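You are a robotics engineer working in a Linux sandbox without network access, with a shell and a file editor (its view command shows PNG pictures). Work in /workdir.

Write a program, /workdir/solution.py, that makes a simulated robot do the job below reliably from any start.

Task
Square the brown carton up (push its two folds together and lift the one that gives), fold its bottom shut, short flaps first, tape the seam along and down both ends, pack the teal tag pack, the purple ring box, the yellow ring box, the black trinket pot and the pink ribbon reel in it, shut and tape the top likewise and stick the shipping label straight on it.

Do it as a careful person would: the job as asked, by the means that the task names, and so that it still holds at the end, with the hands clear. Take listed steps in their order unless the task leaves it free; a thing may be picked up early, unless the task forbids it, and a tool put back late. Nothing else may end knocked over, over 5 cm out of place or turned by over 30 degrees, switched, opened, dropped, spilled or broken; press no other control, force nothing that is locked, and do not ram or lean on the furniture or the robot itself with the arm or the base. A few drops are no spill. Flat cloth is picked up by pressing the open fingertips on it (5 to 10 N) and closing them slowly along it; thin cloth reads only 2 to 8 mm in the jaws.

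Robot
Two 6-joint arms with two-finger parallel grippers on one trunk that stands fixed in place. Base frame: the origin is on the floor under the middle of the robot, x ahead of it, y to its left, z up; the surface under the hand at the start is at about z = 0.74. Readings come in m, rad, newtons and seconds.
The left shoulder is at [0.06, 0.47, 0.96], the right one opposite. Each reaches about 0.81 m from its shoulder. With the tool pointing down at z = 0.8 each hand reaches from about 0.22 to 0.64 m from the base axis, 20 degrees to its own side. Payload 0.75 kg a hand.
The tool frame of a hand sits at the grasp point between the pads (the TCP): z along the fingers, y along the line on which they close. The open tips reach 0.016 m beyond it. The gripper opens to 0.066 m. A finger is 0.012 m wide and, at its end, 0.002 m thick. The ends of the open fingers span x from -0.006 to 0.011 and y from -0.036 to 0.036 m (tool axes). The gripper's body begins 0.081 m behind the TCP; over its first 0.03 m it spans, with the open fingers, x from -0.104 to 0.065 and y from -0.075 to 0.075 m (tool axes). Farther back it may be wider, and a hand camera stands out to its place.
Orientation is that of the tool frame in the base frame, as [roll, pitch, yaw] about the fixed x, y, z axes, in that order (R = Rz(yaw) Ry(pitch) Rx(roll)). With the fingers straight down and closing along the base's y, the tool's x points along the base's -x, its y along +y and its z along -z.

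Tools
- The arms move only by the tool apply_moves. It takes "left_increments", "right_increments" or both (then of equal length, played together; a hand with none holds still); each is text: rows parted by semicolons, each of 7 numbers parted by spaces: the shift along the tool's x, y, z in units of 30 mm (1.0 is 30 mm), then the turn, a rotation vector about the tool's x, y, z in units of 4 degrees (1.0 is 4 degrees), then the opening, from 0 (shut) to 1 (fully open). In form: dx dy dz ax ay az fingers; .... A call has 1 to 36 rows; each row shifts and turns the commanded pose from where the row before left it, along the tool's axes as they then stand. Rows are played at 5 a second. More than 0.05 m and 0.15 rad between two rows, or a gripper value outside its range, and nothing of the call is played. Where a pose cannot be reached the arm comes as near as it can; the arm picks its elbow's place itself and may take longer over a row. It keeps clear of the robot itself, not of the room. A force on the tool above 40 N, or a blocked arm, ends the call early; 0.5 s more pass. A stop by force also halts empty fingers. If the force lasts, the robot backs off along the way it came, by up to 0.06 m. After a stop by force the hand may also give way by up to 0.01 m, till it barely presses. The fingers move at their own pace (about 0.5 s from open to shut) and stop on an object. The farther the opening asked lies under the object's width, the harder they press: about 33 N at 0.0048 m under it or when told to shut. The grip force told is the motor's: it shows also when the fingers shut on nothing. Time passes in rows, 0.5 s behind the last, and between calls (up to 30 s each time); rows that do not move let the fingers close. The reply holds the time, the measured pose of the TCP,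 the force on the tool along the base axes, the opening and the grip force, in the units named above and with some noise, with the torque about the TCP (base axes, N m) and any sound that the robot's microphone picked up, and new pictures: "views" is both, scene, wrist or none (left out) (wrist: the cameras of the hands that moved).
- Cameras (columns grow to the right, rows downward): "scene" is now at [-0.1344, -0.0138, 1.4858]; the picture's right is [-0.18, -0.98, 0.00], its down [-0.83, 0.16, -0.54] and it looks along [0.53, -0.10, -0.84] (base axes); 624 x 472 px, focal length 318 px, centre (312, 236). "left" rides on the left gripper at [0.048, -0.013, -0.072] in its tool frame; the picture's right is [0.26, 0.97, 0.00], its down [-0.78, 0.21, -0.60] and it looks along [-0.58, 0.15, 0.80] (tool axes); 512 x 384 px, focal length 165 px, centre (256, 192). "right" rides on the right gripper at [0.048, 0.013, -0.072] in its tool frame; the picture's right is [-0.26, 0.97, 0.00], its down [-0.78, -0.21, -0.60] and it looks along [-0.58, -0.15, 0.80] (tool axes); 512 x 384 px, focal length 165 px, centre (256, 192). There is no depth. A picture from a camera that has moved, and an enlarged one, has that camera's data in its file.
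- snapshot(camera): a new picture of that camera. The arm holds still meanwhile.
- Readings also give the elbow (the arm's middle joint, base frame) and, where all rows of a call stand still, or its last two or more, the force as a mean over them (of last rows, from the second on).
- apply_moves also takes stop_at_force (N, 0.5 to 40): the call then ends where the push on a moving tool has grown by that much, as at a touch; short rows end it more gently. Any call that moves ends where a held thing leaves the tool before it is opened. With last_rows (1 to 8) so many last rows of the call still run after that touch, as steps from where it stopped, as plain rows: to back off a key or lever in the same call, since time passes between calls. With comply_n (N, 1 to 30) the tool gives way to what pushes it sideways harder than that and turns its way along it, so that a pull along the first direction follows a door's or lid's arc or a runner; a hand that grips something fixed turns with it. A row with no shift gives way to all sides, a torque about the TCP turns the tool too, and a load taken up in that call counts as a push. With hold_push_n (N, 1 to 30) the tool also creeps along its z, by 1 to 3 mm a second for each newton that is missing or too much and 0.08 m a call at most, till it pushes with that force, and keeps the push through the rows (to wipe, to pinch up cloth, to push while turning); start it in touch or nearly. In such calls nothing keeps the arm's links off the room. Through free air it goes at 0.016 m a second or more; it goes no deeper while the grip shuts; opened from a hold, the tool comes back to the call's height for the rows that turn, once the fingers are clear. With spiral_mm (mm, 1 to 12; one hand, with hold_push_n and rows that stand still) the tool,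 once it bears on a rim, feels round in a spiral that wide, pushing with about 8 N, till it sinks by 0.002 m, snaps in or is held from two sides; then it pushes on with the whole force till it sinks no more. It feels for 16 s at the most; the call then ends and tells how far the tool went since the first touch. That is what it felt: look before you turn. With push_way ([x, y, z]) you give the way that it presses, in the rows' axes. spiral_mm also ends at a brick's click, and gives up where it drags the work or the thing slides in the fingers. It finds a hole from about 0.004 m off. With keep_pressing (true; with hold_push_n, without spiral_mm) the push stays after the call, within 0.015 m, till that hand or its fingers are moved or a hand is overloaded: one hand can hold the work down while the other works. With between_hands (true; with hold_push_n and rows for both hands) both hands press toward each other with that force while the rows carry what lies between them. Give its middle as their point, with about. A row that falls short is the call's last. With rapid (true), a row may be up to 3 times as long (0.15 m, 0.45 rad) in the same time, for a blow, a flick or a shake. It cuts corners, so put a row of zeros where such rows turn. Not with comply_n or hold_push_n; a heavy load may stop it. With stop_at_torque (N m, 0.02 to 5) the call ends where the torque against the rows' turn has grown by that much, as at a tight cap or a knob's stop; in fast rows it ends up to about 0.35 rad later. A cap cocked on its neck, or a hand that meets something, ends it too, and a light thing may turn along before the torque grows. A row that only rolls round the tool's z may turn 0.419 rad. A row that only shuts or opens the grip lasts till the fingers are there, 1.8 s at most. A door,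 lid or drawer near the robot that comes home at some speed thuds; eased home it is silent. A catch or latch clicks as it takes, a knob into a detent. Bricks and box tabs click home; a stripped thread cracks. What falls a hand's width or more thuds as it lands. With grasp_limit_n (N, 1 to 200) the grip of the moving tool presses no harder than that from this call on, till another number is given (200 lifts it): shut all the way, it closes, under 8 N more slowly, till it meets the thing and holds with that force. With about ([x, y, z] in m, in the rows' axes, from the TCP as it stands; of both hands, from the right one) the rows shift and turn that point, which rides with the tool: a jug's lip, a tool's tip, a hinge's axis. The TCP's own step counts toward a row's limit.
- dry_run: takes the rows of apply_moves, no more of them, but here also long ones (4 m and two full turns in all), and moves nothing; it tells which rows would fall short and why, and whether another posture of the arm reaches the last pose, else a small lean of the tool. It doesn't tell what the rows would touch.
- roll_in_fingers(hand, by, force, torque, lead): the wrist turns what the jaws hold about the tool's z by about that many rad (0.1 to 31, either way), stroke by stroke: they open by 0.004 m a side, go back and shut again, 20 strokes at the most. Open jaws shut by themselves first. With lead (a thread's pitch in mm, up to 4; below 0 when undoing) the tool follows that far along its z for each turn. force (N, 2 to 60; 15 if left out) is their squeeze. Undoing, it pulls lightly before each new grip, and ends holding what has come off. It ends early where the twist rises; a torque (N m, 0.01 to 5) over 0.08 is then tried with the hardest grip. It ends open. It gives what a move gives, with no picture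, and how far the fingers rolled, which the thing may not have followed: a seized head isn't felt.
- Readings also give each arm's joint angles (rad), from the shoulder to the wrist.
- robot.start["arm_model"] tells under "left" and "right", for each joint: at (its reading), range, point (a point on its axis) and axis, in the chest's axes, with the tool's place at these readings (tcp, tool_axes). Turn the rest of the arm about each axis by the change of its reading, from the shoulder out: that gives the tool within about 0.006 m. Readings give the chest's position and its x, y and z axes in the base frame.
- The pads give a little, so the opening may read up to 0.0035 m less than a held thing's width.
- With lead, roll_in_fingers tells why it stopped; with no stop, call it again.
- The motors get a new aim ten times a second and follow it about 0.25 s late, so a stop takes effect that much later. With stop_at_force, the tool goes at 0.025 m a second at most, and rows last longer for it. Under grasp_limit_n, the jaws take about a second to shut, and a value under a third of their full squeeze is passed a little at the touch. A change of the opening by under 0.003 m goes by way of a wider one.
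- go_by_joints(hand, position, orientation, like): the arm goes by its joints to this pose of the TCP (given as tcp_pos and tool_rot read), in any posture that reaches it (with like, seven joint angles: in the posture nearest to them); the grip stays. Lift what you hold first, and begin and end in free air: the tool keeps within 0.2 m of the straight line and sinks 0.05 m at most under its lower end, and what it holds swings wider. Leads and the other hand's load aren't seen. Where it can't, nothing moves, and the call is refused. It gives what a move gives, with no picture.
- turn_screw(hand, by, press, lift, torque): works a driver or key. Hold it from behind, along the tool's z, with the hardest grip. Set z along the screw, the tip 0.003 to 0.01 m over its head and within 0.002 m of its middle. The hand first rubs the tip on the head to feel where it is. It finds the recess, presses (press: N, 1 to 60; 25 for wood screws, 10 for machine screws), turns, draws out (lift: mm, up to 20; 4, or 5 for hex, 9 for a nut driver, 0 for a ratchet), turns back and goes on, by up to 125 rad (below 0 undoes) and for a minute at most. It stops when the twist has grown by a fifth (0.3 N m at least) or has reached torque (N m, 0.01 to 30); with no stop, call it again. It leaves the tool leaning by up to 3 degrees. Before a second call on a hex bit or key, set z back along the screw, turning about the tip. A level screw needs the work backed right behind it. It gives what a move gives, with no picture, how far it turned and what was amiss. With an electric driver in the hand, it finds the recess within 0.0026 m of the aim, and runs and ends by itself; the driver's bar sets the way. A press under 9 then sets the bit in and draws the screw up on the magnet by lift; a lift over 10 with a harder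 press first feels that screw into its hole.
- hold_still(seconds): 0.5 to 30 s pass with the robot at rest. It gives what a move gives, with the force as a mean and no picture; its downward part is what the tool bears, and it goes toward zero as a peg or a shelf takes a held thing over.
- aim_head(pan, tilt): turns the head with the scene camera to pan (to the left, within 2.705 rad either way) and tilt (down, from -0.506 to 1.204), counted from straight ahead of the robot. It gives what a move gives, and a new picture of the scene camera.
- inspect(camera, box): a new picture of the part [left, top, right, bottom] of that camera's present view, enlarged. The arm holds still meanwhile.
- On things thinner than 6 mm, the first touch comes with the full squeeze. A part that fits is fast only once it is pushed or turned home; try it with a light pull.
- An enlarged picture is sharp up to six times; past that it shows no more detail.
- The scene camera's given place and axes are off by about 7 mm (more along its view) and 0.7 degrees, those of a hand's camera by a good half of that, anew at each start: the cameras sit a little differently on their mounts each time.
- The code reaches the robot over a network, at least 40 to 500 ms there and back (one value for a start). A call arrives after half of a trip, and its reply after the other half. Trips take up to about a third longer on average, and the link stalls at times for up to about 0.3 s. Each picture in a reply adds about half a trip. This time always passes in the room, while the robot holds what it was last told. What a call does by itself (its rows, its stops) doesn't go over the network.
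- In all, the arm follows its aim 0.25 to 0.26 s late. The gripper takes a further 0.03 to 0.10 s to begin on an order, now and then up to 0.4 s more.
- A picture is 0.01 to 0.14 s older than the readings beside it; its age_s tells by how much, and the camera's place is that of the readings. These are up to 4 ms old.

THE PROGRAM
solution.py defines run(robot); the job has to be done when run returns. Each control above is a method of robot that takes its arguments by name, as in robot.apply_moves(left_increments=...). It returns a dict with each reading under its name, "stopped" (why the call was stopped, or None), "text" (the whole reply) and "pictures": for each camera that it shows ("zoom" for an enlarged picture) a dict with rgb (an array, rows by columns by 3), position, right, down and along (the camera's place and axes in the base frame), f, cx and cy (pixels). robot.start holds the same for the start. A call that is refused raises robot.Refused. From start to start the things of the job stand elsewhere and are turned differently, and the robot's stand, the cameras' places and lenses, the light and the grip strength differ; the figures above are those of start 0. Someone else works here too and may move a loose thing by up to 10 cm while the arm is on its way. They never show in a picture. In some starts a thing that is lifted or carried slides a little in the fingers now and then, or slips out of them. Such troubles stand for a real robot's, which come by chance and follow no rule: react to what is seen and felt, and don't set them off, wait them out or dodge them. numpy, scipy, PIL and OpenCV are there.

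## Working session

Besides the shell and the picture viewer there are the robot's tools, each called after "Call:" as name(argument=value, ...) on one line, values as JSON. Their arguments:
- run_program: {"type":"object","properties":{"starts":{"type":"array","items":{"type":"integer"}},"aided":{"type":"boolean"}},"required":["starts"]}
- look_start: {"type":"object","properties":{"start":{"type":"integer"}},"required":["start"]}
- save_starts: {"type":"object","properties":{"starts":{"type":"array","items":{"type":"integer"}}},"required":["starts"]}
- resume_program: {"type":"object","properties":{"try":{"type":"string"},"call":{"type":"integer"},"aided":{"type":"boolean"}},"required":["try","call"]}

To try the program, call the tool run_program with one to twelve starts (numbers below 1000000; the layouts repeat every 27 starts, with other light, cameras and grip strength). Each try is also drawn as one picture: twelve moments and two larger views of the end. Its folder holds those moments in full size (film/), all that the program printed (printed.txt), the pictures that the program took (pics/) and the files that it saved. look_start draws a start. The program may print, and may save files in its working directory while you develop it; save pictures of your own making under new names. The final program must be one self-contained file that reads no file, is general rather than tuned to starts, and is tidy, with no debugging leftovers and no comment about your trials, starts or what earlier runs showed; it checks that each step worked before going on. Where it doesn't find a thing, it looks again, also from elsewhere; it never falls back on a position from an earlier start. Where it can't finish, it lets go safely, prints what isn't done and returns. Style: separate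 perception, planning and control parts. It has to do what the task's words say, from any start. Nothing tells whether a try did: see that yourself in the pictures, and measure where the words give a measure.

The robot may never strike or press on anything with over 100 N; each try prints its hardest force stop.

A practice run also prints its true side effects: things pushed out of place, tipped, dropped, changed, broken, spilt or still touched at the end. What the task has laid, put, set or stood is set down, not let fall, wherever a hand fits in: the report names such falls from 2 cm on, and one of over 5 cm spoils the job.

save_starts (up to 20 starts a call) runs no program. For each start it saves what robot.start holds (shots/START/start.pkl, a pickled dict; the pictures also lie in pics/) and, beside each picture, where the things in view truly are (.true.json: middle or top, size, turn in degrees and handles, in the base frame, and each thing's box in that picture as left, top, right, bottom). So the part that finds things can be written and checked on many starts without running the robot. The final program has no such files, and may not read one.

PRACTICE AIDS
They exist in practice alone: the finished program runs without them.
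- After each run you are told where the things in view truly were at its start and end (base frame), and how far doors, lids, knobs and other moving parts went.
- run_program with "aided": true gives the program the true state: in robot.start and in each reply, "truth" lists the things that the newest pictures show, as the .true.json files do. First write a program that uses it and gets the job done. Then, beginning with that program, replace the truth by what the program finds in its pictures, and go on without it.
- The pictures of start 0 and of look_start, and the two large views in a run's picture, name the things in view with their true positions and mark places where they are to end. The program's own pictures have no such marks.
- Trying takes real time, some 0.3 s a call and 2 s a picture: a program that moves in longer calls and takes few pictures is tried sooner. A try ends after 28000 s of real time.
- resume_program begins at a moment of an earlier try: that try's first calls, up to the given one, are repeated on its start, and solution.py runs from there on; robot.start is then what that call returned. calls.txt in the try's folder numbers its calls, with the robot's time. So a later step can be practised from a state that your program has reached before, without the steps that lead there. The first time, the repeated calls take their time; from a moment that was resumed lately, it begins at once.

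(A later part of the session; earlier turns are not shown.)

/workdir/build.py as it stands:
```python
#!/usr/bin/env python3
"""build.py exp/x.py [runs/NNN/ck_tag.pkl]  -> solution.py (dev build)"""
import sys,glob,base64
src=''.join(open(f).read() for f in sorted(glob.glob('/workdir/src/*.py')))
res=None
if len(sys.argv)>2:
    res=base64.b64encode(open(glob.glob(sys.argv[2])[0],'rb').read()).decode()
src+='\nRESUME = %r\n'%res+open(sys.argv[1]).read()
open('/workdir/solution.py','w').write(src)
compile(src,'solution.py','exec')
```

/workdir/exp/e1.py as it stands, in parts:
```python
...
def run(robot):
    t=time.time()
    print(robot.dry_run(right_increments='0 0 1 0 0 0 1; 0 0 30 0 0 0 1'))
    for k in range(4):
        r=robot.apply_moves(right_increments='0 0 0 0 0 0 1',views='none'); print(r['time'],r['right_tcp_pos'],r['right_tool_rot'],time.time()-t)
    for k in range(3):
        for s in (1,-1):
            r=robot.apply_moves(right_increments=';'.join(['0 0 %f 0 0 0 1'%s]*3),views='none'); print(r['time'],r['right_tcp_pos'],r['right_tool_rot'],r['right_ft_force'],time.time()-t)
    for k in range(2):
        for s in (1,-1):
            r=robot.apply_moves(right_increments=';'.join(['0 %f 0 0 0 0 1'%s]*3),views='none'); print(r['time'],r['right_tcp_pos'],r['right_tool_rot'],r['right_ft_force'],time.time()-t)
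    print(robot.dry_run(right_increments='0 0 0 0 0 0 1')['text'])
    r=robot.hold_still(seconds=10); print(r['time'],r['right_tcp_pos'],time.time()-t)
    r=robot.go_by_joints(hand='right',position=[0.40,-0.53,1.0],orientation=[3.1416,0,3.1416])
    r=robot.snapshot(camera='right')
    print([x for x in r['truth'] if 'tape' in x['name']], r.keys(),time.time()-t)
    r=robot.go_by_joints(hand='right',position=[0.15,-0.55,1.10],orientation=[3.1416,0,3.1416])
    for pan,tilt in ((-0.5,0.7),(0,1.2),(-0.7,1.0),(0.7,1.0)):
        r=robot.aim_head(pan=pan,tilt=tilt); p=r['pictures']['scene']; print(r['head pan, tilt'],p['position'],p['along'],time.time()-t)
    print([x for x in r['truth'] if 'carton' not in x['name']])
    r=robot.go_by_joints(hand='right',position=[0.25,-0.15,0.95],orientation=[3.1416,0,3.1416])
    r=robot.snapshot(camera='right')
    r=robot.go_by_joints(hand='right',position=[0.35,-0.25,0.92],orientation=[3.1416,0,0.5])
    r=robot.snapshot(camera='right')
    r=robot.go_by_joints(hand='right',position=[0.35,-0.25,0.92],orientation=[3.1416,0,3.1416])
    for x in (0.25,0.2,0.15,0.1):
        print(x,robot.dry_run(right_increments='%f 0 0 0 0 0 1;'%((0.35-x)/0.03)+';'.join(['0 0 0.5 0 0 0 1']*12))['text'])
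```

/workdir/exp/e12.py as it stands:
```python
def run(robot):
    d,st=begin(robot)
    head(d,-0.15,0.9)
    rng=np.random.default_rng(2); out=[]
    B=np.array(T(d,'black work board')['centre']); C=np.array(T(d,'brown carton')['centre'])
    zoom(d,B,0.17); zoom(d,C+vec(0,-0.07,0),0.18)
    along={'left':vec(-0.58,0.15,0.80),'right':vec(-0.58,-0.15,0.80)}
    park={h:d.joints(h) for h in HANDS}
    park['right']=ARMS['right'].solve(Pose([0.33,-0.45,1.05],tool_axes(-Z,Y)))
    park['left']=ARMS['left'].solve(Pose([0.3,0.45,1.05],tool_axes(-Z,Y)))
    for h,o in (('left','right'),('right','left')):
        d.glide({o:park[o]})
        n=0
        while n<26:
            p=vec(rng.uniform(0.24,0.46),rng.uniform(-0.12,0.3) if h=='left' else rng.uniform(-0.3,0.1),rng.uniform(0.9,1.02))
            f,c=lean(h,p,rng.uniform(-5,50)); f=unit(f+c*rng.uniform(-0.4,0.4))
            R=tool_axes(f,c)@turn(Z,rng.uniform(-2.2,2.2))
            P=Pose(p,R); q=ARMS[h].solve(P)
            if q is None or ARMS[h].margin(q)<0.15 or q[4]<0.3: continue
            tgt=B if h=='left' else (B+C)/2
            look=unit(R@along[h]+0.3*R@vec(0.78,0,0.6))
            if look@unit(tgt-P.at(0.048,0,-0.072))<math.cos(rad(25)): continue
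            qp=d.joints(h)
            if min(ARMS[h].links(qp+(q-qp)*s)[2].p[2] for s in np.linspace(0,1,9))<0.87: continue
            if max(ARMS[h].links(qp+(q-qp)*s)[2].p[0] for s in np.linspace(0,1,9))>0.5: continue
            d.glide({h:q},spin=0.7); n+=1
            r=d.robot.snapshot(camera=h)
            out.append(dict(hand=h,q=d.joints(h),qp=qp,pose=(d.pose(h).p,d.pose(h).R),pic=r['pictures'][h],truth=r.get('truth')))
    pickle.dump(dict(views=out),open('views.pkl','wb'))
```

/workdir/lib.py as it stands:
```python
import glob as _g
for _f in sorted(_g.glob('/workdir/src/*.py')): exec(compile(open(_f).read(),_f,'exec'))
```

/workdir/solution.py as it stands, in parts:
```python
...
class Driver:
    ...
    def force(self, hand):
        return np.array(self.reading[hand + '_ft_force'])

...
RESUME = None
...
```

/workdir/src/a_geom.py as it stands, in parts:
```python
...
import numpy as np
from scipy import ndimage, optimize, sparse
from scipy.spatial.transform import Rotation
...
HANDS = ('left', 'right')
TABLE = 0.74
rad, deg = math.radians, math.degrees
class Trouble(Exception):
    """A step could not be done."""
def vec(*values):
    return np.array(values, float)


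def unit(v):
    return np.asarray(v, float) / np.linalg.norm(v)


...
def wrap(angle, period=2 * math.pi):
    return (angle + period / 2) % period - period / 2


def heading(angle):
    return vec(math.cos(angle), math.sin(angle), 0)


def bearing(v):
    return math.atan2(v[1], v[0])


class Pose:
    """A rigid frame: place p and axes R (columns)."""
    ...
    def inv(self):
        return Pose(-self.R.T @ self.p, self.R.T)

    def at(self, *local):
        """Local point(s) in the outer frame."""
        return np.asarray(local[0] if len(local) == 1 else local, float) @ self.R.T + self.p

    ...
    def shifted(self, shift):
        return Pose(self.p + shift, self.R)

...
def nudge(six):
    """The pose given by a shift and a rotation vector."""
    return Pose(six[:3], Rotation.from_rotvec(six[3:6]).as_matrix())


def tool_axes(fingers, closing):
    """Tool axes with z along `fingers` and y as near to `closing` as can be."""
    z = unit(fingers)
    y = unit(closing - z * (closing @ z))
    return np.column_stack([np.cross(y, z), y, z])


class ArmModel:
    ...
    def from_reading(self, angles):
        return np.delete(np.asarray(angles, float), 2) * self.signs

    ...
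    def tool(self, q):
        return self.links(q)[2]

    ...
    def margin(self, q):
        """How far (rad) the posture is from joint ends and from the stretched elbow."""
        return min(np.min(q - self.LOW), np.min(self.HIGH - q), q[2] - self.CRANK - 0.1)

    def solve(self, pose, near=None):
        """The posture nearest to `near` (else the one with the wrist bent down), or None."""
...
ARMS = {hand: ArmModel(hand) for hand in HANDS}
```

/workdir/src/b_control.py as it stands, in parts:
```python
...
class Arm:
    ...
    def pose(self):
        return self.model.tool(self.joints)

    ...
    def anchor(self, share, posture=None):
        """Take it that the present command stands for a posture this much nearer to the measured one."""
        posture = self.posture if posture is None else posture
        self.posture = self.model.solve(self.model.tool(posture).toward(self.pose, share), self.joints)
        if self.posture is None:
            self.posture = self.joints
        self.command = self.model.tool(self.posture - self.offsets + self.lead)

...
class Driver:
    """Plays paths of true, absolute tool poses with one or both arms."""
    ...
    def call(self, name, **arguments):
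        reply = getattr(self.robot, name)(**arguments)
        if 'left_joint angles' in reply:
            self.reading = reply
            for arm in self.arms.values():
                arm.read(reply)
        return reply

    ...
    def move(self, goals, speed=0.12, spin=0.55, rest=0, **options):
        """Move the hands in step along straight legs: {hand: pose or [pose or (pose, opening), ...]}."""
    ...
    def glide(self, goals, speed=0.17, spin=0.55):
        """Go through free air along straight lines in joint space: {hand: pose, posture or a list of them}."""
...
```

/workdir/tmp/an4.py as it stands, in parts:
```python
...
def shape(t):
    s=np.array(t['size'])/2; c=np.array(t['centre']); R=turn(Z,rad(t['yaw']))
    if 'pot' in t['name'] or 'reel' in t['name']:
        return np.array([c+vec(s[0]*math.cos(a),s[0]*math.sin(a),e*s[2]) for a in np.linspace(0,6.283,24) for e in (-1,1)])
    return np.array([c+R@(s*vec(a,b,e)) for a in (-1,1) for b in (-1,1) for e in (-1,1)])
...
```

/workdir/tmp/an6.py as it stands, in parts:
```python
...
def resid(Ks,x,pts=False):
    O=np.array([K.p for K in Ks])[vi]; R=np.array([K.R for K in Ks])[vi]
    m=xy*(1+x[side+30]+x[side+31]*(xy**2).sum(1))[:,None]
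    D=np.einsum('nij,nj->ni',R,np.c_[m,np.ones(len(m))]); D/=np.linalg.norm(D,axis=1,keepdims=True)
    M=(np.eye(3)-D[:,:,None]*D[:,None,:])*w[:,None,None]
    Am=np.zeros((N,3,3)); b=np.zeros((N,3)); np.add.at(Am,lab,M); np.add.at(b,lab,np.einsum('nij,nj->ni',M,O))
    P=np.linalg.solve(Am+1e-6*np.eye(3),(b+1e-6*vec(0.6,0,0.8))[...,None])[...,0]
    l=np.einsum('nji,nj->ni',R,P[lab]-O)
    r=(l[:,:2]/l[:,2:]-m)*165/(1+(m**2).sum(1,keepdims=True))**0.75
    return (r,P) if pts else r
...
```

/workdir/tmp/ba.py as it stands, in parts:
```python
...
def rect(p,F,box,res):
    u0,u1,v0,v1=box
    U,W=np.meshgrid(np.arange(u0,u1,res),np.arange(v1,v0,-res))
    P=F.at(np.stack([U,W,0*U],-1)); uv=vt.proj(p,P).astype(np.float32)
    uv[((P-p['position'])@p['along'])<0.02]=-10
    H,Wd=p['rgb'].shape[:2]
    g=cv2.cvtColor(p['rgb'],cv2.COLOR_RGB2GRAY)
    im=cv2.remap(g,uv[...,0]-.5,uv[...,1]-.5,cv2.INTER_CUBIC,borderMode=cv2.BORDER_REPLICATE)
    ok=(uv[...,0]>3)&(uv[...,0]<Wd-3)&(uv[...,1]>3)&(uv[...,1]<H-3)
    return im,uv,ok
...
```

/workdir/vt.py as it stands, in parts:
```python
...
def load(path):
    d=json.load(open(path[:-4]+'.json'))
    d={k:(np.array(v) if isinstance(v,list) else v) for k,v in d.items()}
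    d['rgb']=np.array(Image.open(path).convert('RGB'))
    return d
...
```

```bash
cd /workdir && cat > src/c_cameras.py <<'E'
# ======================================================================================
# Perception: pictures, and the calibration of cameras and joints against one another
# ======================================================================================

class Picture:
    """An image with the pose (x right, y down, z along) and lens of the camera that took it."""

    def __init__(self, rgb, pose, f, centre):
        self.rgb, self.pose, self.f, self.centre = rgb, pose, f, np.array(centre, float)

    @classmethod
    def given(cls, data):
        axes = Rotation.from_matrix(np.column_stack([data['right'], data['down'], data['along']]))
        return cls(np.asarray(data['rgb']), Pose(data['position'], axes.as_matrix()), data['f'],
                   (data['cx'], data['cy']))

    def pixels(self, points):
        """Where the points show; far outside the image for those behind the camera."""
        local = self.pose.local(points)
        return self.centre + self.f * local[..., :2] / np.maximum(local[..., 2:], 1e-3)

    def rays(self, pixels):
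        flat = (np.asarray(pixels, float) - self.centre) / self.f
        return np.concatenate([flat, np.ones_like(flat[..., :1])], -1) @ self.pose.R.T

    def on_level(self, pixels, height):
        rays = self.rays(pixels)
        return self.pose.p + rays * (height - self.pose.p[2]) / rays[..., 2:]

    def shows(self, points, border=2):
        pixels = self.pixels(points)
        return np.all((pixels > border) & (pixels < np.array(self.rgb.shape[1::-1]) - border), -1)

    def sample(self, points):
        """Colours at an image-shaped array of points."""
        pixels = np.clip(self.pixels(points) - 0.5, -10, 5000).astype(np.float32)
        return cv2.remap(self.rgb, pixels[..., 0], pixels[..., 1], cv2.INTER_LINEAR, borderMode=cv2.BORDER_REPLICATE)


def grid(frame, xs, ys, step):
    """Points on a frame's x-y plane: x along the columns, y down the rows."""
    x, y = np.meshgrid(np.arange(*xs, step), np.arange(*ys, step))
    return frame.at(np.stack([x, y, np.zeros_like(x)], -1))


class Features:
    """SIFT features of a picture, taken after warping it onto a plane so that all views look alike."""

    STEP = 0.0012

    def __init__(self, picture, points):
        grey = cv2.cvtColor(picture.sample(points), cv2.COLOR_RGB2GRAY)
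        keys, codes = cv2.SIFT_create(600, contrastThreshold=0.02).detectAndCompute(
            grey, picture.shows(points, 4).astype(np.uint8))
        small = [i for i, key in enumerate(keys) if key.size < 14]
        self.spots = np.array([keys[i].pt for i in small], np.float32).reshape(-1, 2)
        self.angles = np.array([keys[i].angle for i in small])
        self.sizes = np.array([keys[i].size for i in small])
        if small:
            self.codes = np.sqrt(codes[small] / codes[small].sum(1, keepdims=True))
            places = points[0, 0] + self.spots @ np.array([points[0, 1] - points[0, 0], points[1, 0] - points[0, 0]])
            self.flat = (picture.pixels(places) - picture.centre) / picture.f

    def matches(self, other, slack):
        """Index pairs of features that look alike and agree with one plane to within `slack`."""
        if min(len(self.spots), len(other.spots)) < 8:
            return []
        unlike = 2 - 2 * self.codes @ other.codes.T
        i, j = np.nonzero(unlike < 0.32)
        fits = ((np.linalg.norm(self.spots[i] - other.spots[j], axis=1) < 0.09 / self.STEP)
                & (np.abs(wrap(self.angles[i] - other.angles[j], 360)) < 25)
                & (np.abs(np.log(self.sizes[i] / other.sizes[j])) < 0.4))
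        table = np.full(unlike.shape, 4, np.float32)
        table[i[fits], j[fits]] = unlike[i[fits], j[fits]]
        i, j = np.arange(len(table)), table.argmin(1)
        best, second = np.partition(table, 1, axis=1)[:, :2].T
        clear = (table.argmin(0)[j] == i) & (best < 0.16) & (best < 0.5 * second)
        i, j = i[clear], j[clear]
        if len(i) < 8:
            return []
        agree = cv2.findHomography(self.spots[i], other.spots[j], cv2.RANSAC, slack / self.STEP)[1]
        return list(zip(i[agree[:, 0] > 0], j[agree[:, 0] > 0])) if agree is not None and agree.sum() >= 7 else []


def feature_tracks(pictures):
    """Sightings of points common to several pictures: (picture index, track index, ray slopes)."""
    upright = Pose((0.63, 0, TABLE), tool_axes(vec(0.87, 0, -0.5), vec(-0.5, 0, -0.87)))
    level = Pose((0, 0, TABLE + 0.015), tool_axes(-Z, -X))
    planes = [(grid(upright, (-0.25, 0.5), (-0.42, 0.06), Features.STEP), 0.003),
              (grid(level, (-0.38, 0.6), (-0.72, -0.2), Features.STEP), 0.01)]
    sightings, links = {}, []
    for plane, (points, slack) in enumerate(planes):
        found = [Features(picture, points) for picture in pictures]
        for a, b in zip(*np.triu_indices(len(found), 1)):
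            for pair in found[a].matches(found[b], slack):
                keys = [(view, plane, *found[view].flat[k].round(5)) for view, k in zip((a, b), pair)]
                links.append([sightings.setdefault(key, len(sightings)) for key in keys])
    if not links:
        raise Trouble('the cameras see nothing in common')
    graph = sparse.coo_matrix((np.ones(len(links)), np.transpose(links)), shape=(len(sightings),) * 2)
    track = sparse.csgraph.connected_components(graph, directed=False)[1]
    table = np.array(list(sightings))
    view = table[:, 0].astype(int)
    length = np.bincount(track)
    distinct = np.bincount(np.unique(np.c_[track, view], axis=0)[:, 0])
    keep = ((length >= 3) & (length == distinct))[track]
    return view[keep], np.unique(track[keep], return_inverse=True)[1], table[keep, 2:]


class Calibration:
    """Joint offsets and camera mounts, found by making the rays of all cameras meet."""

    SPREAD = np.r_[np.tile([0.03] * 6 + [0.004] * 3 + [0.008] * 3, 2), [0.007] * 3, [0.012] * 3]

    def __init__(self, values=None):
        self.values = np.zeros(len(self.SPREAD)) if values is None else values

    def offsets(self, hand):
        return self.values[12 * HANDS.index(hand):][:6]

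    def true_pose(self, camera, given, read_joints):
        """Where a camera truly stood that was reported at `given`."""
        if camera == 'scene':
            return given @ nudge(self.values[24:])
        model = ARMS[camera]
        mount = model.tool(read_joints).inv() @ given @ nudge(self.values[12 * HANDS.index(camera) + 6:])
        return model.tool(read_joints + self.offsets(camera)) @ mount

    @classmethod
    def fit(cls, shots):
        """shots: [(camera, picture as given, joint readings)]. Returns the fit and its doubt (m) at the tools."""
        view, track, flat = feature_tracks([picture for _, picture, _ in shots])
        bearings = np.c_[flat, np.ones(len(flat))] / np.sqrt(1 + (flat ** 2).sum(1, keepdims=True))
        gather = sparse.csr_matrix((np.ones(len(track)), (track, np.arange(len(track)))))
        weight = np.ones(len(track))

        def misses(values):
            poses = [cls(values).true_pose(camera, picture.pose, q) for camera, picture, q in shots]
            origin = np.array([pose.p for pose in poses])[view]
            ray = np.einsum('nij,nj->ni', np.array([pose.R for pose in poses])[view], bearings)
            across = (np.eye(3) - ray[:, :, None] * ray[:, None, :]) * weight[:, None, None]
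            normal = (gather @ across.reshape(-1, 9)).reshape(-1, 3, 3) + 1e-6 * np.eye(3)
            pull = gather @ np.einsum('nij,nj->ni', across, origin) + 1e-6 * vec(0.6, 0, 0.8)
            seen = np.linalg.solve(normal, pull[..., None])[track, :, 0] - origin
            return np.cross(ray, seen) / np.linalg.norm(seen, axis=1, keepdims=True)

        def costs(values):
            return np.r_[(misses(values) * np.sqrt(weight)[:, None]).ravel() / 0.004, values / cls.SPREAD]

        values = np.zeros(len(cls.SPREAD))
        for _ in range(10):
            now = costs(values)
            slopes = np.transpose([(costs(values + step) - now) / 1e-6 for step in 1e-6 * np.eye(len(values))])
            values = values - np.linalg.lstsq(slopes, now, rcond=None)[0]
            miss = np.linalg.norm(misses(values), axis=1)
            weight = 1 / (1 + (miss / (2 * np.median(miss))) ** 2)
        spread = np.sqrt(np.diag(np.linalg.inv(slopes.T @ slopes)))
        print('calibration', len(track), np.bincount(view), np.median(miss), (values * 1000).round(0), (spread * 1000).round(1))  # DEV
        return cls(values), 0.4 * spread[[0, 1, 2, 12, 13, 14]].max() + np.median(miss)


class Eyes:
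    """Takes pictures whose camera poses are the true ones."""

    def __init__(self, driver):
        self.driver = driver
        self.calibration = Calibration()
        self.head = None

    def aim_head(self, pan, tilt):
        self.head = Picture.given(self.driver.call('aim_head', pan=pan, tilt=tilt)['pictures']['scene'])

    def raw(self, camera, box=None):
        """A shot as the robot reports it: (camera, picture, joint readings)."""
        if box is None:
            data = self.driver.call('snapshot', camera=camera)['pictures'][camera]
        else:
            data = self.driver.call('inspect', camera=camera, box=box)['pictures']['zoom']
        joints = self.driver.arms[camera].read_joints if camera in HANDS else None
        return camera, Picture.given(data), joints

    def corrected(self, shot):
        camera, picture, joints = shot
        return Picture(picture.rgb, self.calibration.true_pose(camera, picture.pose, joints), picture.f,
                       picture.centre)

    def look(self, camera):
        return self.corrected(self.raw(camera))

    def box_around(self, point, radius):
        """The part of the head camera's view that holds a ball, shaped like the whole view."""
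        head = self.corrected(('scene', self.head, None))
        size = np.array(head.rgb.shape[1::-1])
        half = np.minimum(size / size[1] * head.f * radius / head.pose.local(point)[2], size / 2)
        middle = np.clip(head.pixels(point), half, size - half)
        return [int(round(v)) for v in (*(middle - half), *(middle + half))]

    def zoom(self, point, radius):
        """An enlarged picture of the head camera around a point."""
        return self.corrected(self.raw('scene', self.box_around(point, radius)))


E
cat > src/p_job.py <<'E'
# ======================================================================================
# The job
# ======================================================================================

MIRROR = {'right': vec(1, 1, 1, 1, 1, 1), 'left': vec(-1, 1, 1, -1, 1, -1)}
PARKED = vec(-0.25, -0.70, 2.25, 0, 1.5, -0.25)
SURVEY = [vec(0.70, 0.30, 1.55, 0.0, 1.05, 0.15), vec(0.90, 0.35, 1.60, -0.83, 1.40, -0.05),
          vec(1.28, 0.08, 1.95, -0.80, 1.35, 0.72), vec(1.33, -0.10, 2.10, -0.90, 1.12, 2.30),
          vec(0.55, -0.22, 2.36, -0.80, 0.45, 0.90), vec(-0.07, -0.62, 2.44, 0.78, 1.10, -0.30)]


def park(driver, hands=HANDS):
    driver.glide({hand: PARKED * MIRROR[hand] for hand in hands})


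def calibrate(driver, eyes):
    eyes.aim_head(-0.12, 0.88)
    shots = []
    for posture in SURVEY:
        driver.glide({hand: posture * MIRROR[hand] for hand in HANDS})
        driver.call('hold_still', seconds=0.5)
        shots += [eyes.raw(hand) for hand in HANDS]
    park(driver)
    for point, radius in (((0.7, -0.1, 0.87), 0.17), ((0.47, 0.17, 0.77), 0.17), ((0.45, -0.3, 0.76), 0.22)):
        shots.append(eyes.raw('scene', eyes.box_around(vec(*point), radius)))
    eyes.calibration, doubt = Calibration.fit(shots)
    for hand, arm in driver.arms.items():
        arm.offsets = eyes.calibration.offsets(hand)
        arm.anchor(0.0, arm.posture + arm.offsets)
    return shots


E
cat > src/z_dev.py <<'E'
# ---- development helpers (not part of the final program) ----
import pickle, base64, time
np.set_printoptions(precision=4, suppress=True, linewidth=200)
TRUTH = {}
def T(name): return TRUTH.get(name)
def angs():
    return ' '.join('%s=%d' % (''.join(w[0] for w in t['name'].split()[2:]), round(t['now'])) for t in TRUTH.values() if 'now' in t and (abs(t['now']) >= 1 or 'wall' in t['name']))
def show(d, tag, hands=HANDS):
    c = T('brown carton inside')
    print('[%s] #%d' % (tag, d.robot.n), ' | '.join('%s %s e%s F%s w%.1f' % (h[0], d.arms[h].pose.p.round(3), ((d.arms[h].pose.p - d.arms[h].aim.p) * 1000).round(0), d.arms[h].force.round(0), d.arms[h].width * 1000) for h in hands),
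          angs(), (c['top'], c['yaw']) if c else '', (d.reading.get('stopped') or '')[:50], *[l[:80] for l in d.reading['text'].split('\n') if 'sound' in l or 'hear' in l])
LOG = []
class Counting:
    def __init__(self, robot, n=0):
        self._r = robot; self.n = n; self.start = robot.start; self.Refused = robot.Refused
        self.note(robot.start)
    def note(self, r):
        if r.get('truth') is not None:
            TRUTH.clear(); TRUTH.update({t['name']: t for t in r['truth']})
    def __getattr__(self, name):
        f = getattr(self._r, name)
        def g(**k):
            self.n += 1
            r = f(**k); self.note(r)
            return r
        return g
def plain(x):
    if isinstance(x, Pose): return ('Pose', x.p, x.R)
    if isinstance(x, dict): return {k: plain(v) for k, v in x.items()}
    if isinstance(x, list): return [plain(v) for v in x]
    return x
def unplain(x):
    if isinstance(x, tuple) and len(x) == 3 and isinstance(x[0], str) and x[0] == 'Pose': return Pose(x[1], x[2])
    if isinstance(x, dict): return {k: unplain(v) for k, v in x.items()}
    if isinstance(x, list): return [unplain(v) for v in x]
    return x
def checkpoint(d, eyes, tag, **extra):
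    h = eyes.head
    st = dict(n=d.robot.n, arms={k: {f: getattr(a, f) for f in ('offsets', 'lead', 'opening', 'posture', 'command')} for k, a in d.arms.items()},
              cal=eyes.calibration.values, head=(h.rgb.shape[:2] + (0,), h.pose.p, h.pose.R, h.f, h.centre),
              reading={k: v for k, v in d.reading.items() if k != 'pictures'}, extra=extra)
    pickle.dump(plain(st), open('ck_%s.pkl' % tag, 'wb'))
    print('CHECKPOINT', tag, 'call', d.robot.n, 't', d.reading['time'])
def begin(robot):
    if RESUME is None:
        d = Driver(Counting(robot)); eyes = Eyes(d); d.shots = calibrate(d, eyes); checkpoint(d, eyes, 'cal')
        return d, eyes, {}
    st = unplain(pickle.loads(base64.b64decode(RESUME)))
    c = Counting(robot, st['n']); c.start = st['reading']; c.note(st['reading'])
    d = Driver(c); eyes = Eyes(d)
    for k, a in st['arms'].items(): vars(d.arms[k]).update(a)
    eyes.calibration = Calibration(st['cal']); s, p, R, f, ce = st['head']; eyes.head = Picture(np.zeros(s), Pose(p, R), f, ce)
    return d, eyes, st['extra']
def keep(pic, name):
    pickle.dump((pic.rgb, pic.pose.p, pic.pose.R, pic.f, pic.centre), open('%s.pic' % name, 'wb'))
    cv2.imwrite('%s.png' % name, pic.rgb[..., ::-1]); return pic
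def loadpic(path):
    rgb, p, R, f, c = pickle.load(open(path, 'rb')); return Picture(rgb, Pose(p, R), f, c)
def truegun(guess):
    """true gun frame (origin roller centre) from truth"""
    t = T('red tape gun')
    if t is None: return None
    c = np.array(t['centre']); h = np.array(t['handles'][0])
    def res(w):
        R = Rotation.from_rotvec(w).as_matrix() @ guess.R
        return [*((R @ vec(-0.093, -0.018, 0) - (h - c)) / 0.0005), (deg(math.acos(np.clip(R[2, 2], -1, 1))) - t['tilt']) / 0.3,
                deg(wrap(bearing(R[:, 0]) - rad(t['yaw']))) * math.hypot(R[0, 0], R[1, 0]) / 0.3, *(w * 2)]
    s = optimize.least_squares(res, np.zeros(3) + 1e-3)
    R = Rotation.from_rotvec(s.x).as_matrix() @ guess.R
    if s.cost > 10: print('  (truegun cost %.1f)' % s.cost)
    return Pose(c - R @ vec(-0.142, 0.051, 0), R)
def gs(G):
    return 'roller %s x %s axis %s' % (G.p, G.R[:, 0].round(3), G.R[:, 2].round(3))
def chk(hand, poses, q=None):
    A = ARMS[hand]; out = []
    for P in poses:
        q = A.solve(P, q)
        out.append(None if q is None else (np.degrees(q).round(0), round(A.margin(q), 2)))
    return out
def trueflat():
    t = T('brown carton inside'); u = heading(rad(t['yaw'])); v = np.cross(Z, u)
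    return Pose(vec(*t['top'][:2], TABLE) + 0.04 * v, np.column_stack([u, v, Z]))
def tip(point, fingers, closing, x=0.0025, y=0):
    R = tool_axes(fingers, closing); return Pose(point - R @ vec(x, y, 0.016), R)
def lean(hand, point, tau):
    """finger direction leaning tau degrees away from the shoulder"""
    r = unit((point - ARMS[hand].shoulder) * vec(1, 1, 0))
    return r * math.sin(rad(tau)) - Z * math.cos(rad(tau)), np.cross(Z, r)
E
cat > exp/e13.py <<'E'
def run(robot):
    t0=time.process_time()
    d,eyes,st=begin(robot)
    print('cpu',time.process_time()-t0)
    if RESUME is None:
        keep(eyes.corrected(d.shots[-2]),'board'); keep(eyes.corrected(d.shots[-1]),'flat')
    C=trueflat(); u,v=C.R[:,0],C.R[:,1]
    def L(uu,vv,h,tau=22): p=C.at(uu,vv,h); return tip(p,*lean('left',p,tau))
    def Rr(uu,vv,h,tau=25): return tip(C.at(uu,vv,h),v*math.sin(rad(tau))-Z*math.cos(rad(tau)),-u,x=-0.006)
    def where(): print('   tip',C.local(d.right.pose.at(-0.006,0,0.016)))
    d.right.opening=0; d.left.opening=0
    d.glide({'left':[L(-0.06,0,0.25),L(-0.06,0,0.06)],'right':[Rr(0.14,-0.135,0.25),Rr(0.14,-0.135,0.06)]}); show(d,'over')
    d.go({'left':L(-0.06,0,0.025),'right':Rr(0.14,-0.135,0.02)},speed=0.08); show(d,'low'); where()
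    d.move({'left':L(-0.06,0,-0.008)},speed=0.08); show(d,'pin',['left'])
    d.move({'right':Rr(0.14,-0.135,-0.01)},stop_at_force=4); show(d,'touch',['right']); where()
    h=C.local(d.right.pose.at(-0.006,0,0.016))[2]
    d.go({'right':Rr(0.14,-0.135,h+0.006)},speed=0.04); show(d,'up',['right']); where()
    d.go({'right':Rr(0.14,-0.127,h+0.001)},speed=0.04); show(d,'near',['right']); where()
    d.move({'right':Rr(0.14,-0.110,h+0.001)},speed=0.04); show(d,'in',['right']); where()
    eyes.look('right')
    checkpoint(d,eyes,'in',C=C)
    def arc(th,r=0.063): return Rr(0.14,-0.045-r*math.cos(rad(th)),0.007+r*math.sin(rad(th)))
    for t in (8,16,28,40):
        d.move({'right':arc(t)},speed=0.04); show(d,'arc%d'%t,['right']); where()
    eyes.zoom(C.at(0.1,-0.05,0.02),0.12)
    checkpoint(d,eyes,'arc',C=C)
E
sed -i 's/from scipy import ndimage, optimize, sparse/from scipy import ndimage, optimize, sparse/' src/a_geom.py; ./build.py exp/e13.py && python3 -c "
from lib import *
print(sparse.csgraph)
for q in [PARKED]+SURVEY: print(ARMS['right'].tool(q))
"
```

```text
Pose([ 0.2253 -0.5122  1.0353], z=[ 0.089 -0.023 -0.996], y=[ 0.001  1.    -0.023])
Pose([ 0.4286 -0.1596  0.9524], z=[ 0.183  0.154 -0.971], y=[-0.526  0.85   0.036])
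Pose([ 0.4349 -0.2312  0.9743], z=[ 0.515 -0.521 -0.681], y=[-0.722  0.164 -0.672])
Pose([ 0.2889 -0.1925  0.9802], z=[ 0.64  -0.301 -0.706], y=[-0.491  0.546 -0.678])
Pose([ 0.2766 -0.1784  1.0018], z=[ 0.724 -0.01  -0.69 ], y=[0.372 0.847 0.379])
Pose([ 0.4032 -0.3327  0.9562], z=[ 0.67   0.045 -0.741], y=[-0.225  0.963 -0.145])
Pose([ 0.2898 -0.3606  1.0199], z=[ 0.326  0.605 -0.726], y=[-0.059  0.779  0.624])
```

Call:
run_program(starts=[7], aided=true)

```text
start 7: the program ran to its end; ended at 73 s after 42 calls; force stops 0; side effects: carton left is still touched; picture: runs/020_start7/film.png
truly, at the start (base frame, m): brown carton middle [0.419, -0.052, 0.742], turned -85.0 degrees; teal tag pack middle [0.54, 0.212, 0.76], turned -90.0 degrees; brown carton inside top [0.379, -0.055, 0.818], turned -85.0 degrees; purple ring box middle [0.369, 0.262, 0.768], turned -90.0 degrees; yellow ring box middle [0.369, 0.162, 0.768], turned -90.0 degrees; black trinket pot middle [0.456, 0.262, 0.771], turned -90.0 degrees; pink ribbon reel middle [0.456, 0.162, 0.761], turned -90.0 degrees; shipping label middle [0.66, 0.194, 0.815], turned -89.0 degrees; brown carton left bottom flap middle [0.336, -0.023, 0.748], turned to 0.0 degrees (shut 90.0, open 0.0); brown carton front bottom flap middle [0.335, -0.058, 0.742], turned to 0.0 degrees (shut 90.0, open 0.0); black work board middle [0.454, 0.212, 0.744], turned -90.0 degrees; brown carton left wall middle [0.416, -0.017, 0.748], turned to 2.0 degrees (shut 90.0, open 0.0); brown carton back bottom flap middle [0.347, -0.208, 0.751], turned to 0.0 degrees (shut 90.0, open 0.0); brown carton back wall middle [0.431, -0.201, 0.751], turned to 178.0 degrees (shut 90.0, open 0.0); brown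 carton left top flap middle [0.496, -0.01, 0.748], turned to 0.0 degrees (shut 90.0, open 0.0); brown carton front top flap middle [0.502, -0.045, 0.742], turned to 0.0 degrees (shut 90.0, open 0.0)
truly, at the end (base frame, m): brown carton middle [0.43, -0.062, 0.742], turned -83.0 degrees; teal tag pack middle [0.54, 0.212, 0.76], turned -90.0 degrees; brown carton inside top [0.391, -0.067, 0.818], turned -83.0 degrees; purple ring box middle [0.369, 0.262, 0.768], turned -90.0 degrees; yellow ring box middle [0.369, 0.162, 0.768], turned -90.0 degrees; black trinket pot middle [0.456, 0.262, 0.771], turned -90.0 degrees; pink ribbon reel middle [0.456, 0.162, 0.761], turned -90.0 degrees; shipping label middle [0.66, 0.194, 0.815], turned -89.0 degrees; brown carton left wall middle [0.426, -0.027, 0.748], turned to 2.0 degrees (shut 90.0, open 0.0); brown carton back bottom flap middle [0.364, -0.22, 0.751], turned to -0.8 degrees (shut 90.0, open 0.0); brown carton left bottom flap middle [0.347, -0.036, 0.748], turned to 0.0 degrees (shut 90.0, open 0.0); brown carton right bottom flap middle [0.372, -0.255, 0.744], turned to -0.0 degrees (shut 90.0, open 0.0); brown carton left top flap middle [0.505, -0.018, 0.748], turned to 0.0 degrees (shut 90.0, open 0.0); brown carton front bottom flap middle [0.347, -0.072, 0.742], turned to 0.0 degrees (shut 90.0, open 0.0); brown carton front top flap middle [0.513, -0.052, 0.742], turned to 0.1 degrees (shut 90.0, open 0.0); brown carton back wall middle [0.447, -0.211, 0.751], turned to 178.0 degrees (shut 90.0, open 0.0)
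truly, parts that move: brown carton left bottom flap turns from 90 (shut) to 0 (open) degrees: 0 at the start, 0 to 0 on the way, 0 at the end; brown carton front bottom flap turns from 90 (shut) to 0 (open) degrees: 0 at the start, 0 to 0 on the way, 0 at the end; brown carton left wall turns from 90 (shut) to 0 (open) degrees: 2 at the start, 2 to 2 on the way, 2 at the end; brown carton back bottom flap turns from 90 (shut) to 0 (open) degrees: 0 at the start, -0.8 to 0.2 on the way, -0.8 at the end; brown carton back wall turns from 90 (shut) to 0 (open) degrees: 178 at the start, 178 to 178 on the way, 178 at the end; brown carton left top flap turns from 90 (shut) to 0 (open) degrees: 0 at the start, 0 to 0 on the way, 0 at the end; brown carton front top flap turns from 90 (shut) to 0 (open) degrees: 0 at the start, 0 to 0.1 on the way, 0.1 at the end; brown carton back top flap turns from 90 (shut) to 0 (open) degrees: 0 at the start, 0 to 0 on the way, 0 at the end
calibration 2122 [218 191 175 161 203 188 209 166  73 120  53 142 128  44  51] 0.0007776405544311644 [-17.   7.  -9.  33. -13.  20.  -1.   2.  -2.  -2.  -2.   0.  -7.   2.   3.   4.  18. -36.  -5.  -4.   6.   3.   2.  -1.  -7.   3.  -7.  -4.   5.   8.] [1.1 1.5 1.9 0.5 0.9 7.8 0.6 0.5 0.8 1.  4.7 6.2 1.4 1.4 1.7 0.5 0.8 7.8 0.6 0.6 0.7 1.1 4.6 6.2 3.7 4.1 1.7 4.1 3.4 1.6]
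CHECKPOINT cal call 29 t 32.4
cpu 20.253806708
[over] #30 l [0.409 0.015 0.806] e[-1.  2. -4.] F[ 0. -1.  2.] w0.0 | r [ 0.285 -0.206  0.808] e[ 0. -1. -2.] F[-0.  1.  1.] w0.1 lw=2 bw=178 ([0.379, -0.055, 0.818], -85.0) 
[low] #31 l [0.411 0.014 0.777] e[-0.  1. -2.] F[1. 1. 1.] w0.0 | r [ 0.285 -0.205  0.77 ] e[ 0. -0. -1.] F[0. 1. 2.] w0.1 lw=2 bw=178 ([0.379, -0.055, 0.818], -85.0) 
   tip [ 0.1411 -0.1349  0.0183]
[pin] #32 l [0.417 0.003 0.765] e[ 6. -8. 17.] F[-7.  7. 17.] w0.0 lw=2 bw=178 ([0.387, -0.065, 0.818], -86.0) 
[touch] #33 r [ 0.286 -0.204  0.758] e[0. 0. 0.] F[1. 1. 1.] w0.1 lw=2 bw=178 ([0.387, -0.065, 0.818], -86.0) stopped in row 2 (right hand): the force on the to
   tip [ 0.1406 -0.1339  0.0063]
[up] #34 r [ 0.284 -0.205  0.763] e[-0. -1. -1.] F[ 1.  2. -4.] w0.1 lw=2 bw=178 ([0.387, -0.065, 0.818], -86.0) 
   tip [ 0.1414 -0.1353  0.0106]
[near] #35 r [ 0.292 -0.202  0.758] e[-0.  1. -0.] F[-4. -4.  5.] w0.1 lw=2 bw=178 ([0.387, -0.065, 0.818], -86.0) 
   tip [ 0.1388 -0.127   0.0061]
[in] #36 r [ 0.309 -0.203  0.758] e[-0. -1. -1.] F[-2. -2.  3.] w0.1 lw=2 bw=178 ([0.389, -0.066, 0.818], -84.0) 
   tip [ 0.1412 -0.1103  0.0063]
CHECKPOINT in call 37 t 67.4
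[arc8] #38 r [ 0.312 -0.202  0.767] e[ 0. -1. -1.] F[-1.  0. -2.] w0.1 lw=2 bw=178 ([0.391, -0.067, 0.818], -83.0) 
   tip [ 0.141  -0.1072  0.0152]
[arc16] #39 r [ 0.314 -0.202  0.776] e[ 1. -1.  0.] F[ 0.  0. -3.] w0.1 lw=2 bw=178 ([0.391, -0.067, 0.818], -83.0) 
   tip [ 0.1412 -0.1051  0.0244]
[arc28] #40 r [ 0.319 -0.204  0.788] e[-0. -3. -1.] F[-1.  0. -3.] w0.1 lw=2 bw=178 ([0.391, -0.067, 0.818], -83.0) 
   tip [ 0.1427 -0.101   0.0357]
[arc40] #41 r [ 0.325 -0.203  0.799] e[-1. -2. -1.] F[ 0. -0. -2.] w0.1 lw=2 bw=178 ([0.391, -0.067, 0.818], -83.0) 
   tip [ 0.1424 -0.0942  0.0467]
CHECKPOINT arc call 42 t 72.6
```

```bash
cd /workdir
ls runs/017_start7; cat > tmp/an7.py <<'E'
import sys; sys.path.insert(0,'.')
from lib import *
def jac(A,q):
    P=A.tool(q); return np.array([(A.tool(q+1e-5*e).p-P.p)/1e-5 for e in np.eye(6)]).T
import re
for f in ('runs/016_start7/ck_pinned.pkl',):
    pass
L=pickle.load(open('runs/018_start7/log.pkl','rb'))
for h in HANDS:
    A=ARMS[h]; M=[];b=[]
    for e in L:
        r=e['r']; q=A.from_reading(r[h+'_joint angles']); qc=A.solve(Pose(*e['aim'][h]),q); J=jac(A,q)
        G=np.linalg.pinv(J.T); M.append(np.c_[G*(q-qc),G]); b.append(r[h+'_ft_force'])
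    M=np.vstack(M); b=np.ravel(b); x=np.linalg.lstsq(np.vstack([M,1e-4*np.eye(12)]),np.r_[b,np.zeros(12)],rcond=None)[0]; print(h,x.round(1),np.std(M@x-b),np.std(b))
E
python3 tmp/an7.py
cat > exp/e14.py <<'E'
def run(robot):
    d,eyes,st=begin(robot)
    rows=[]
    def jac(A,q):
        P=A.tool(q); return np.array([(A.tool(q+1e-5*e).p-P.p)/1e-5 for e in np.eye(6)]).T
    d.right.opening=0
    d.glide({'right':[Pose([0.3,-0.5,0.95],tool_axes(-Z,Y))]})
    for p,f,sh in ((vec(0.30,-0.56,0.74),vec(0.0,0,-1),vec(0,0.025,-0.012)),(vec(0.30,-0.56,0.74),vec(0.2,0.7,-1),vec(0,0,-0.02)),(vec(0.30,-0.56,0.74),vec(0.2,-0.7,-1),vec(0,0,-0.02))):
        P=tip(p,f,Y); d.go({'right':[P.shifted(Z*0.06),P.shifted(Z*0.015)]})
        d.move({'right':P.shifted(-Z*0.008)},speed=0.05)
        for s in (0.5,1):
            d.move({'right':P.shifted(-Z*0.004+sh*s)},speed=0.05,rest=3)
            a=d.right; qc=a.model.solve(a.command,a.read_joints); err=a.read_joints-qc
            tau=jac(a.model,a.read_joints).T@a.force
            print('F',a.force,'M',d.reading['right_moment'],'err',(err*1000).round(0),'tau',tau.round(2),'kp',(tau/err).round(0),'tipz',a.pose.at(0,0,0.016)[2].round(4))
        d.go({'right':P.shifted(Z*0.06)})
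E
./build.py exp/e14.py runs/020_start7/ck_cal.pkl
```

```text
calls.txt
ck_arc.pkl
ck_in.pkl
film
film.png
pics
printed.txt
solution.py
left [ 13.7  59.  104.5  18.5  63.6  -0.    0.2   0.4  -0.6  -0.7   0.8   0. ] 1.023115498685867 1.7183837040919137
right [ 11.   36.7 116.1  17.   32.9   0.    0.1  -0.   -0.1  -0.2  -0.8   0. ] 0.8470336270059361 1.7776041581887336
```

Call:
resume_program(try="020_start7", call=29, aided=true)

```text
start 7: the program ran to its end; ended at 60 s after 16 calls; force stops 7, the hardest at 57 N; side effects: none; picture: runs/021_start7/film.png
truly, at the start (base frame, m): brown carton middle [0.419, -0.052, 0.742], turned -85.0 degrees; teal tag pack middle [0.54, 0.212, 0.76], turned -90.0 degrees; brown carton inside top [0.379, -0.055, 0.818], turned -85.0 degrees; purple ring box middle [0.369, 0.262, 0.768], turned -90.0 degrees; yellow ring box middle [0.369, 0.162, 0.768], turned -90.0 degrees; black trinket pot middle [0.456, 0.262, 0.771], turned -90.0 degrees; pink ribbon reel middle [0.456, 0.162, 0.761], turned -90.0 degrees; shipping label middle [0.66, 0.194, 0.815], turned -89.0 degrees; brown carton left bottom flap middle [0.336, -0.023, 0.748], turned to 0.0 degrees (shut 90.0, open 0.0); brown carton front bottom flap middle [0.335, -0.058, 0.742], turned to 0.0 degrees (shut 90.0, open 0.0); black work board middle [0.454, 0.212, 0.744], turned -90.0 degrees; brown carton left wall middle [0.416, -0.017, 0.748], turned to 2.0 degrees (shut 90.0, open 0.0); brown carton back bottom flap middle [0.347, -0.208, 0.751], turned to 0.0 degrees (shut 90.0, open 0.0); brown carton back wall middle [0.431, -0.201, 0.751], turned to 178.0 degrees (shut 90.0, open 0.0); brown carton left top flap middle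 [0.496, -0.01, 0.748], turned to 0.0 degrees (shut 90.0, open 0.0); brown carton front top flap middle [0.502, -0.045, 0.742], turned to 0.0 degrees (shut 90.0, open 0.0)
truly, at the end (base frame, m): brown carton middle [0.419, -0.052, 0.742], turned -85.0 degrees; teal tag pack middle [0.54, 0.212, 0.76], turned -90.0 degrees; brown carton inside top [0.379, -0.055, 0.818], turned -85.0 degrees; purple ring box middle [0.369, 0.262, 0.768], turned -90.0 degrees; yellow ring box middle [0.369, 0.162, 0.768], turned -90.0 degrees; black trinket pot middle [0.456, 0.262, 0.771], turned -90.0 degrees; pink ribbon reel middle [0.456, 0.162, 0.761], turned -90.0 degrees; shipping label middle [0.66, 0.194, 0.815], turned -89.0 degrees; red tape gun middle [0.535, -0.416, 0.769], turned -1.0 degrees; brown carton right bottom flap middle [0.354, -0.242, 0.744], turned to -0.0 degrees (shut 90.0, open 0.0); brown carton back bottom flap middle [0.347, -0.208, 0.751], turned to 0.0 degrees (shut 90.0, open 0.0); teal t-shirt middle [0.641, -0.617, 0.771]; brown carton back wall middle [0.431, -0.201, 0.751], turned to 178.0 degrees (shut 90.0, open 0.0); brown carton back top flap middle [0.514, -0.194, 0.751], turned to 0.0 degrees (shut 90.0, open 0.0)
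truly, parts that move: brown carton left bottom flap turns from 90 (shut) to 0 (open) degrees: 0 at the start, 0 to 0 on the way, 0 at the end; brown carton front bottom flap turns from 90 (shut) to 0 (open) degrees: 0 at the start, 0 to 0 on the way, 0 at the end; brown carton left wall turns from 90 (shut) to 0 (open) degrees: 2 at the start, 2 to 2 on the way, 2 at the end; brown carton back bottom flap turns from 90 (shut) to 0 (open) degrees: 0 at the start, 0 to 0 on the way, 0 at the end; brown carton back wall turns from 90 (shut) to 0 (open) degrees: 178 at the start, 178 to 178 on the way, 178 at the end; brown carton left top flap turns from 90 (shut) to 0 (open) degrees: 0 at the start, 0 to 0 on the way, 0 at the end; brown carton front top flap turns from 90 (shut) to 0 (open) degrees: 0 at the start, 0 to 0 on the way, 0 at the end; brown carton back top flap turns from 90 (shut) to 0 (open) degrees: 0 at the start, 0 to 0 on the way, 0 at the end
solution.py:669: RuntimeWarning: divide by zero encountered in divide
  print('F',a.force,'M',d.reading['right_moment'],'err',(err*1000).round(0),'tau',tau.round(2),'kp',(tau/err).round(0),'tipz',a.pose.at(0,0,0.016)[2].round(4))
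F [-1.   0.4  2. ] M [0.01, -0.02, 0.0] err [ 0. -0.  0.  0.  0.  0.] tau [ 0.01 -0.31  0.26  0.    0.2   0.  ] kp [2.0620e+13 6.9774e+14        inf        inf 4.5898e+14 0.0000e+00] tipz 0.7392
F [-1.3  0.2  5.2] M [-0.03, 0.01, 0.03] err [-0.  0.  0.  0. -0. -0.] tau [-0.07 -1.12 -0.04 -0.02  0.22  0.  ] kp [ 1.5309e+14        -inf -8.7340e+13        -inf -4.8479e+14 -0.0000e+00] tipz 0.7394
F [-0.9 -0.4  7.8] M [0.01, 0.05, 0.05] err [ 0.  0.  0.  0. -0. -0.] tau [-0.19 -1.82 -0.21  0.15  0.81  0.  ] kp [-4.2380e+14 -2.0439e+15 -4.7371e+14  8.2125e+13 -9.1542e+14 -0.0000e+00] tipz 0.742
F [-0.8 -0.5  7.9] M [0.01, 0.1, 0.03] err [ 0.  0.  0.  0.  0. -0.] tau [-0.2  -1.86 -0.26  0.16  0.82  0.  ] kp [       -inf -2.0916e+15        -inf         inf         inf -0.0000e+00] tipz 0.7419
F [-1.3  2.3  5.3] M [-0.02, 0.02, -0.11] err [-0. -0.  0. -0. -0.  0.] tau [ 0.46 -1.01  0.13  0.04  0.24  0.  ] kp [-1.0341e+15  1.1420e+15  1.4712e+14 -2.8007e+13 -2.7227e+14  0.0000e+00] tipz 0.7422
F [-1.1  2.7  4.7] M [-0.01, 0.04, -0.02] err [ 0. -0.  0.  0.  0. -0.] tau [ 0.57 -0.93  0.03  0.01  0.12  0.  ] kp [        inf  1.0524e+15  7.8684e+13  3.2962e+13         inf -0.0000e+00] tipz 0.7424
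```

```bash
cd /workdir && cat > exp/e14.py <<'E'
def run(robot):
    d,eyes,st=begin(robot)
    def jac(A,q):
        P=A.tool(q); return np.array([(A.tool(q+1e-5*e).p-P.p)/1e-5 for e in np.eye(6)]).T
    d.right.opening=0; a=d.right
    p=vec(0.285,-0.2,0.74); r=unit((p-a.model.shoulder)*vec(1,1,0)); s=np.cross(Z,r)
    d.glide({'right':tip(p+Z*0.15,-Z,s)})
    for f in (-Z,r*0.8-Z,s*0.6-Z):
        P=tip(p,f,s); d.go({'right':[P.shifted(Z*0.06),P.shifted(Z*0.02)]})
        d.move({'right':P.shifted(-Z*0.01)},stop_at_force=4); P=a.pose; q0=a.joints
        for sh in (-Z*0.003,-Z*0.007-r*0.002,-Z*0.007-r*0.002+s*0.012,-Z*0.007-r*0.007):
            stop=d.move({'right':P.shifted(sh)},speed=0.03,rest=2)
            qc=a.model.solve(a.command,a.read_joints); err=a.read_joints-qc
            tau=jac(a.model,a.read_joints).T@a.force
            print('Frsz',vec(a.force@r,a.force@s,a.force[2]).round(0),'err',(err*1000).round(0),'lead',(a.lead*1000).round(0),'tau',tau.round(1),'moved',((a.pose.p-P.p)*1000).round(0),bool(stop))
        d.go({'right':P.shifted(Z*0.06)})
E
./build.py exp/e14.py runs/020_start7/ck_cal.pkl
```

```text
(no output)
```

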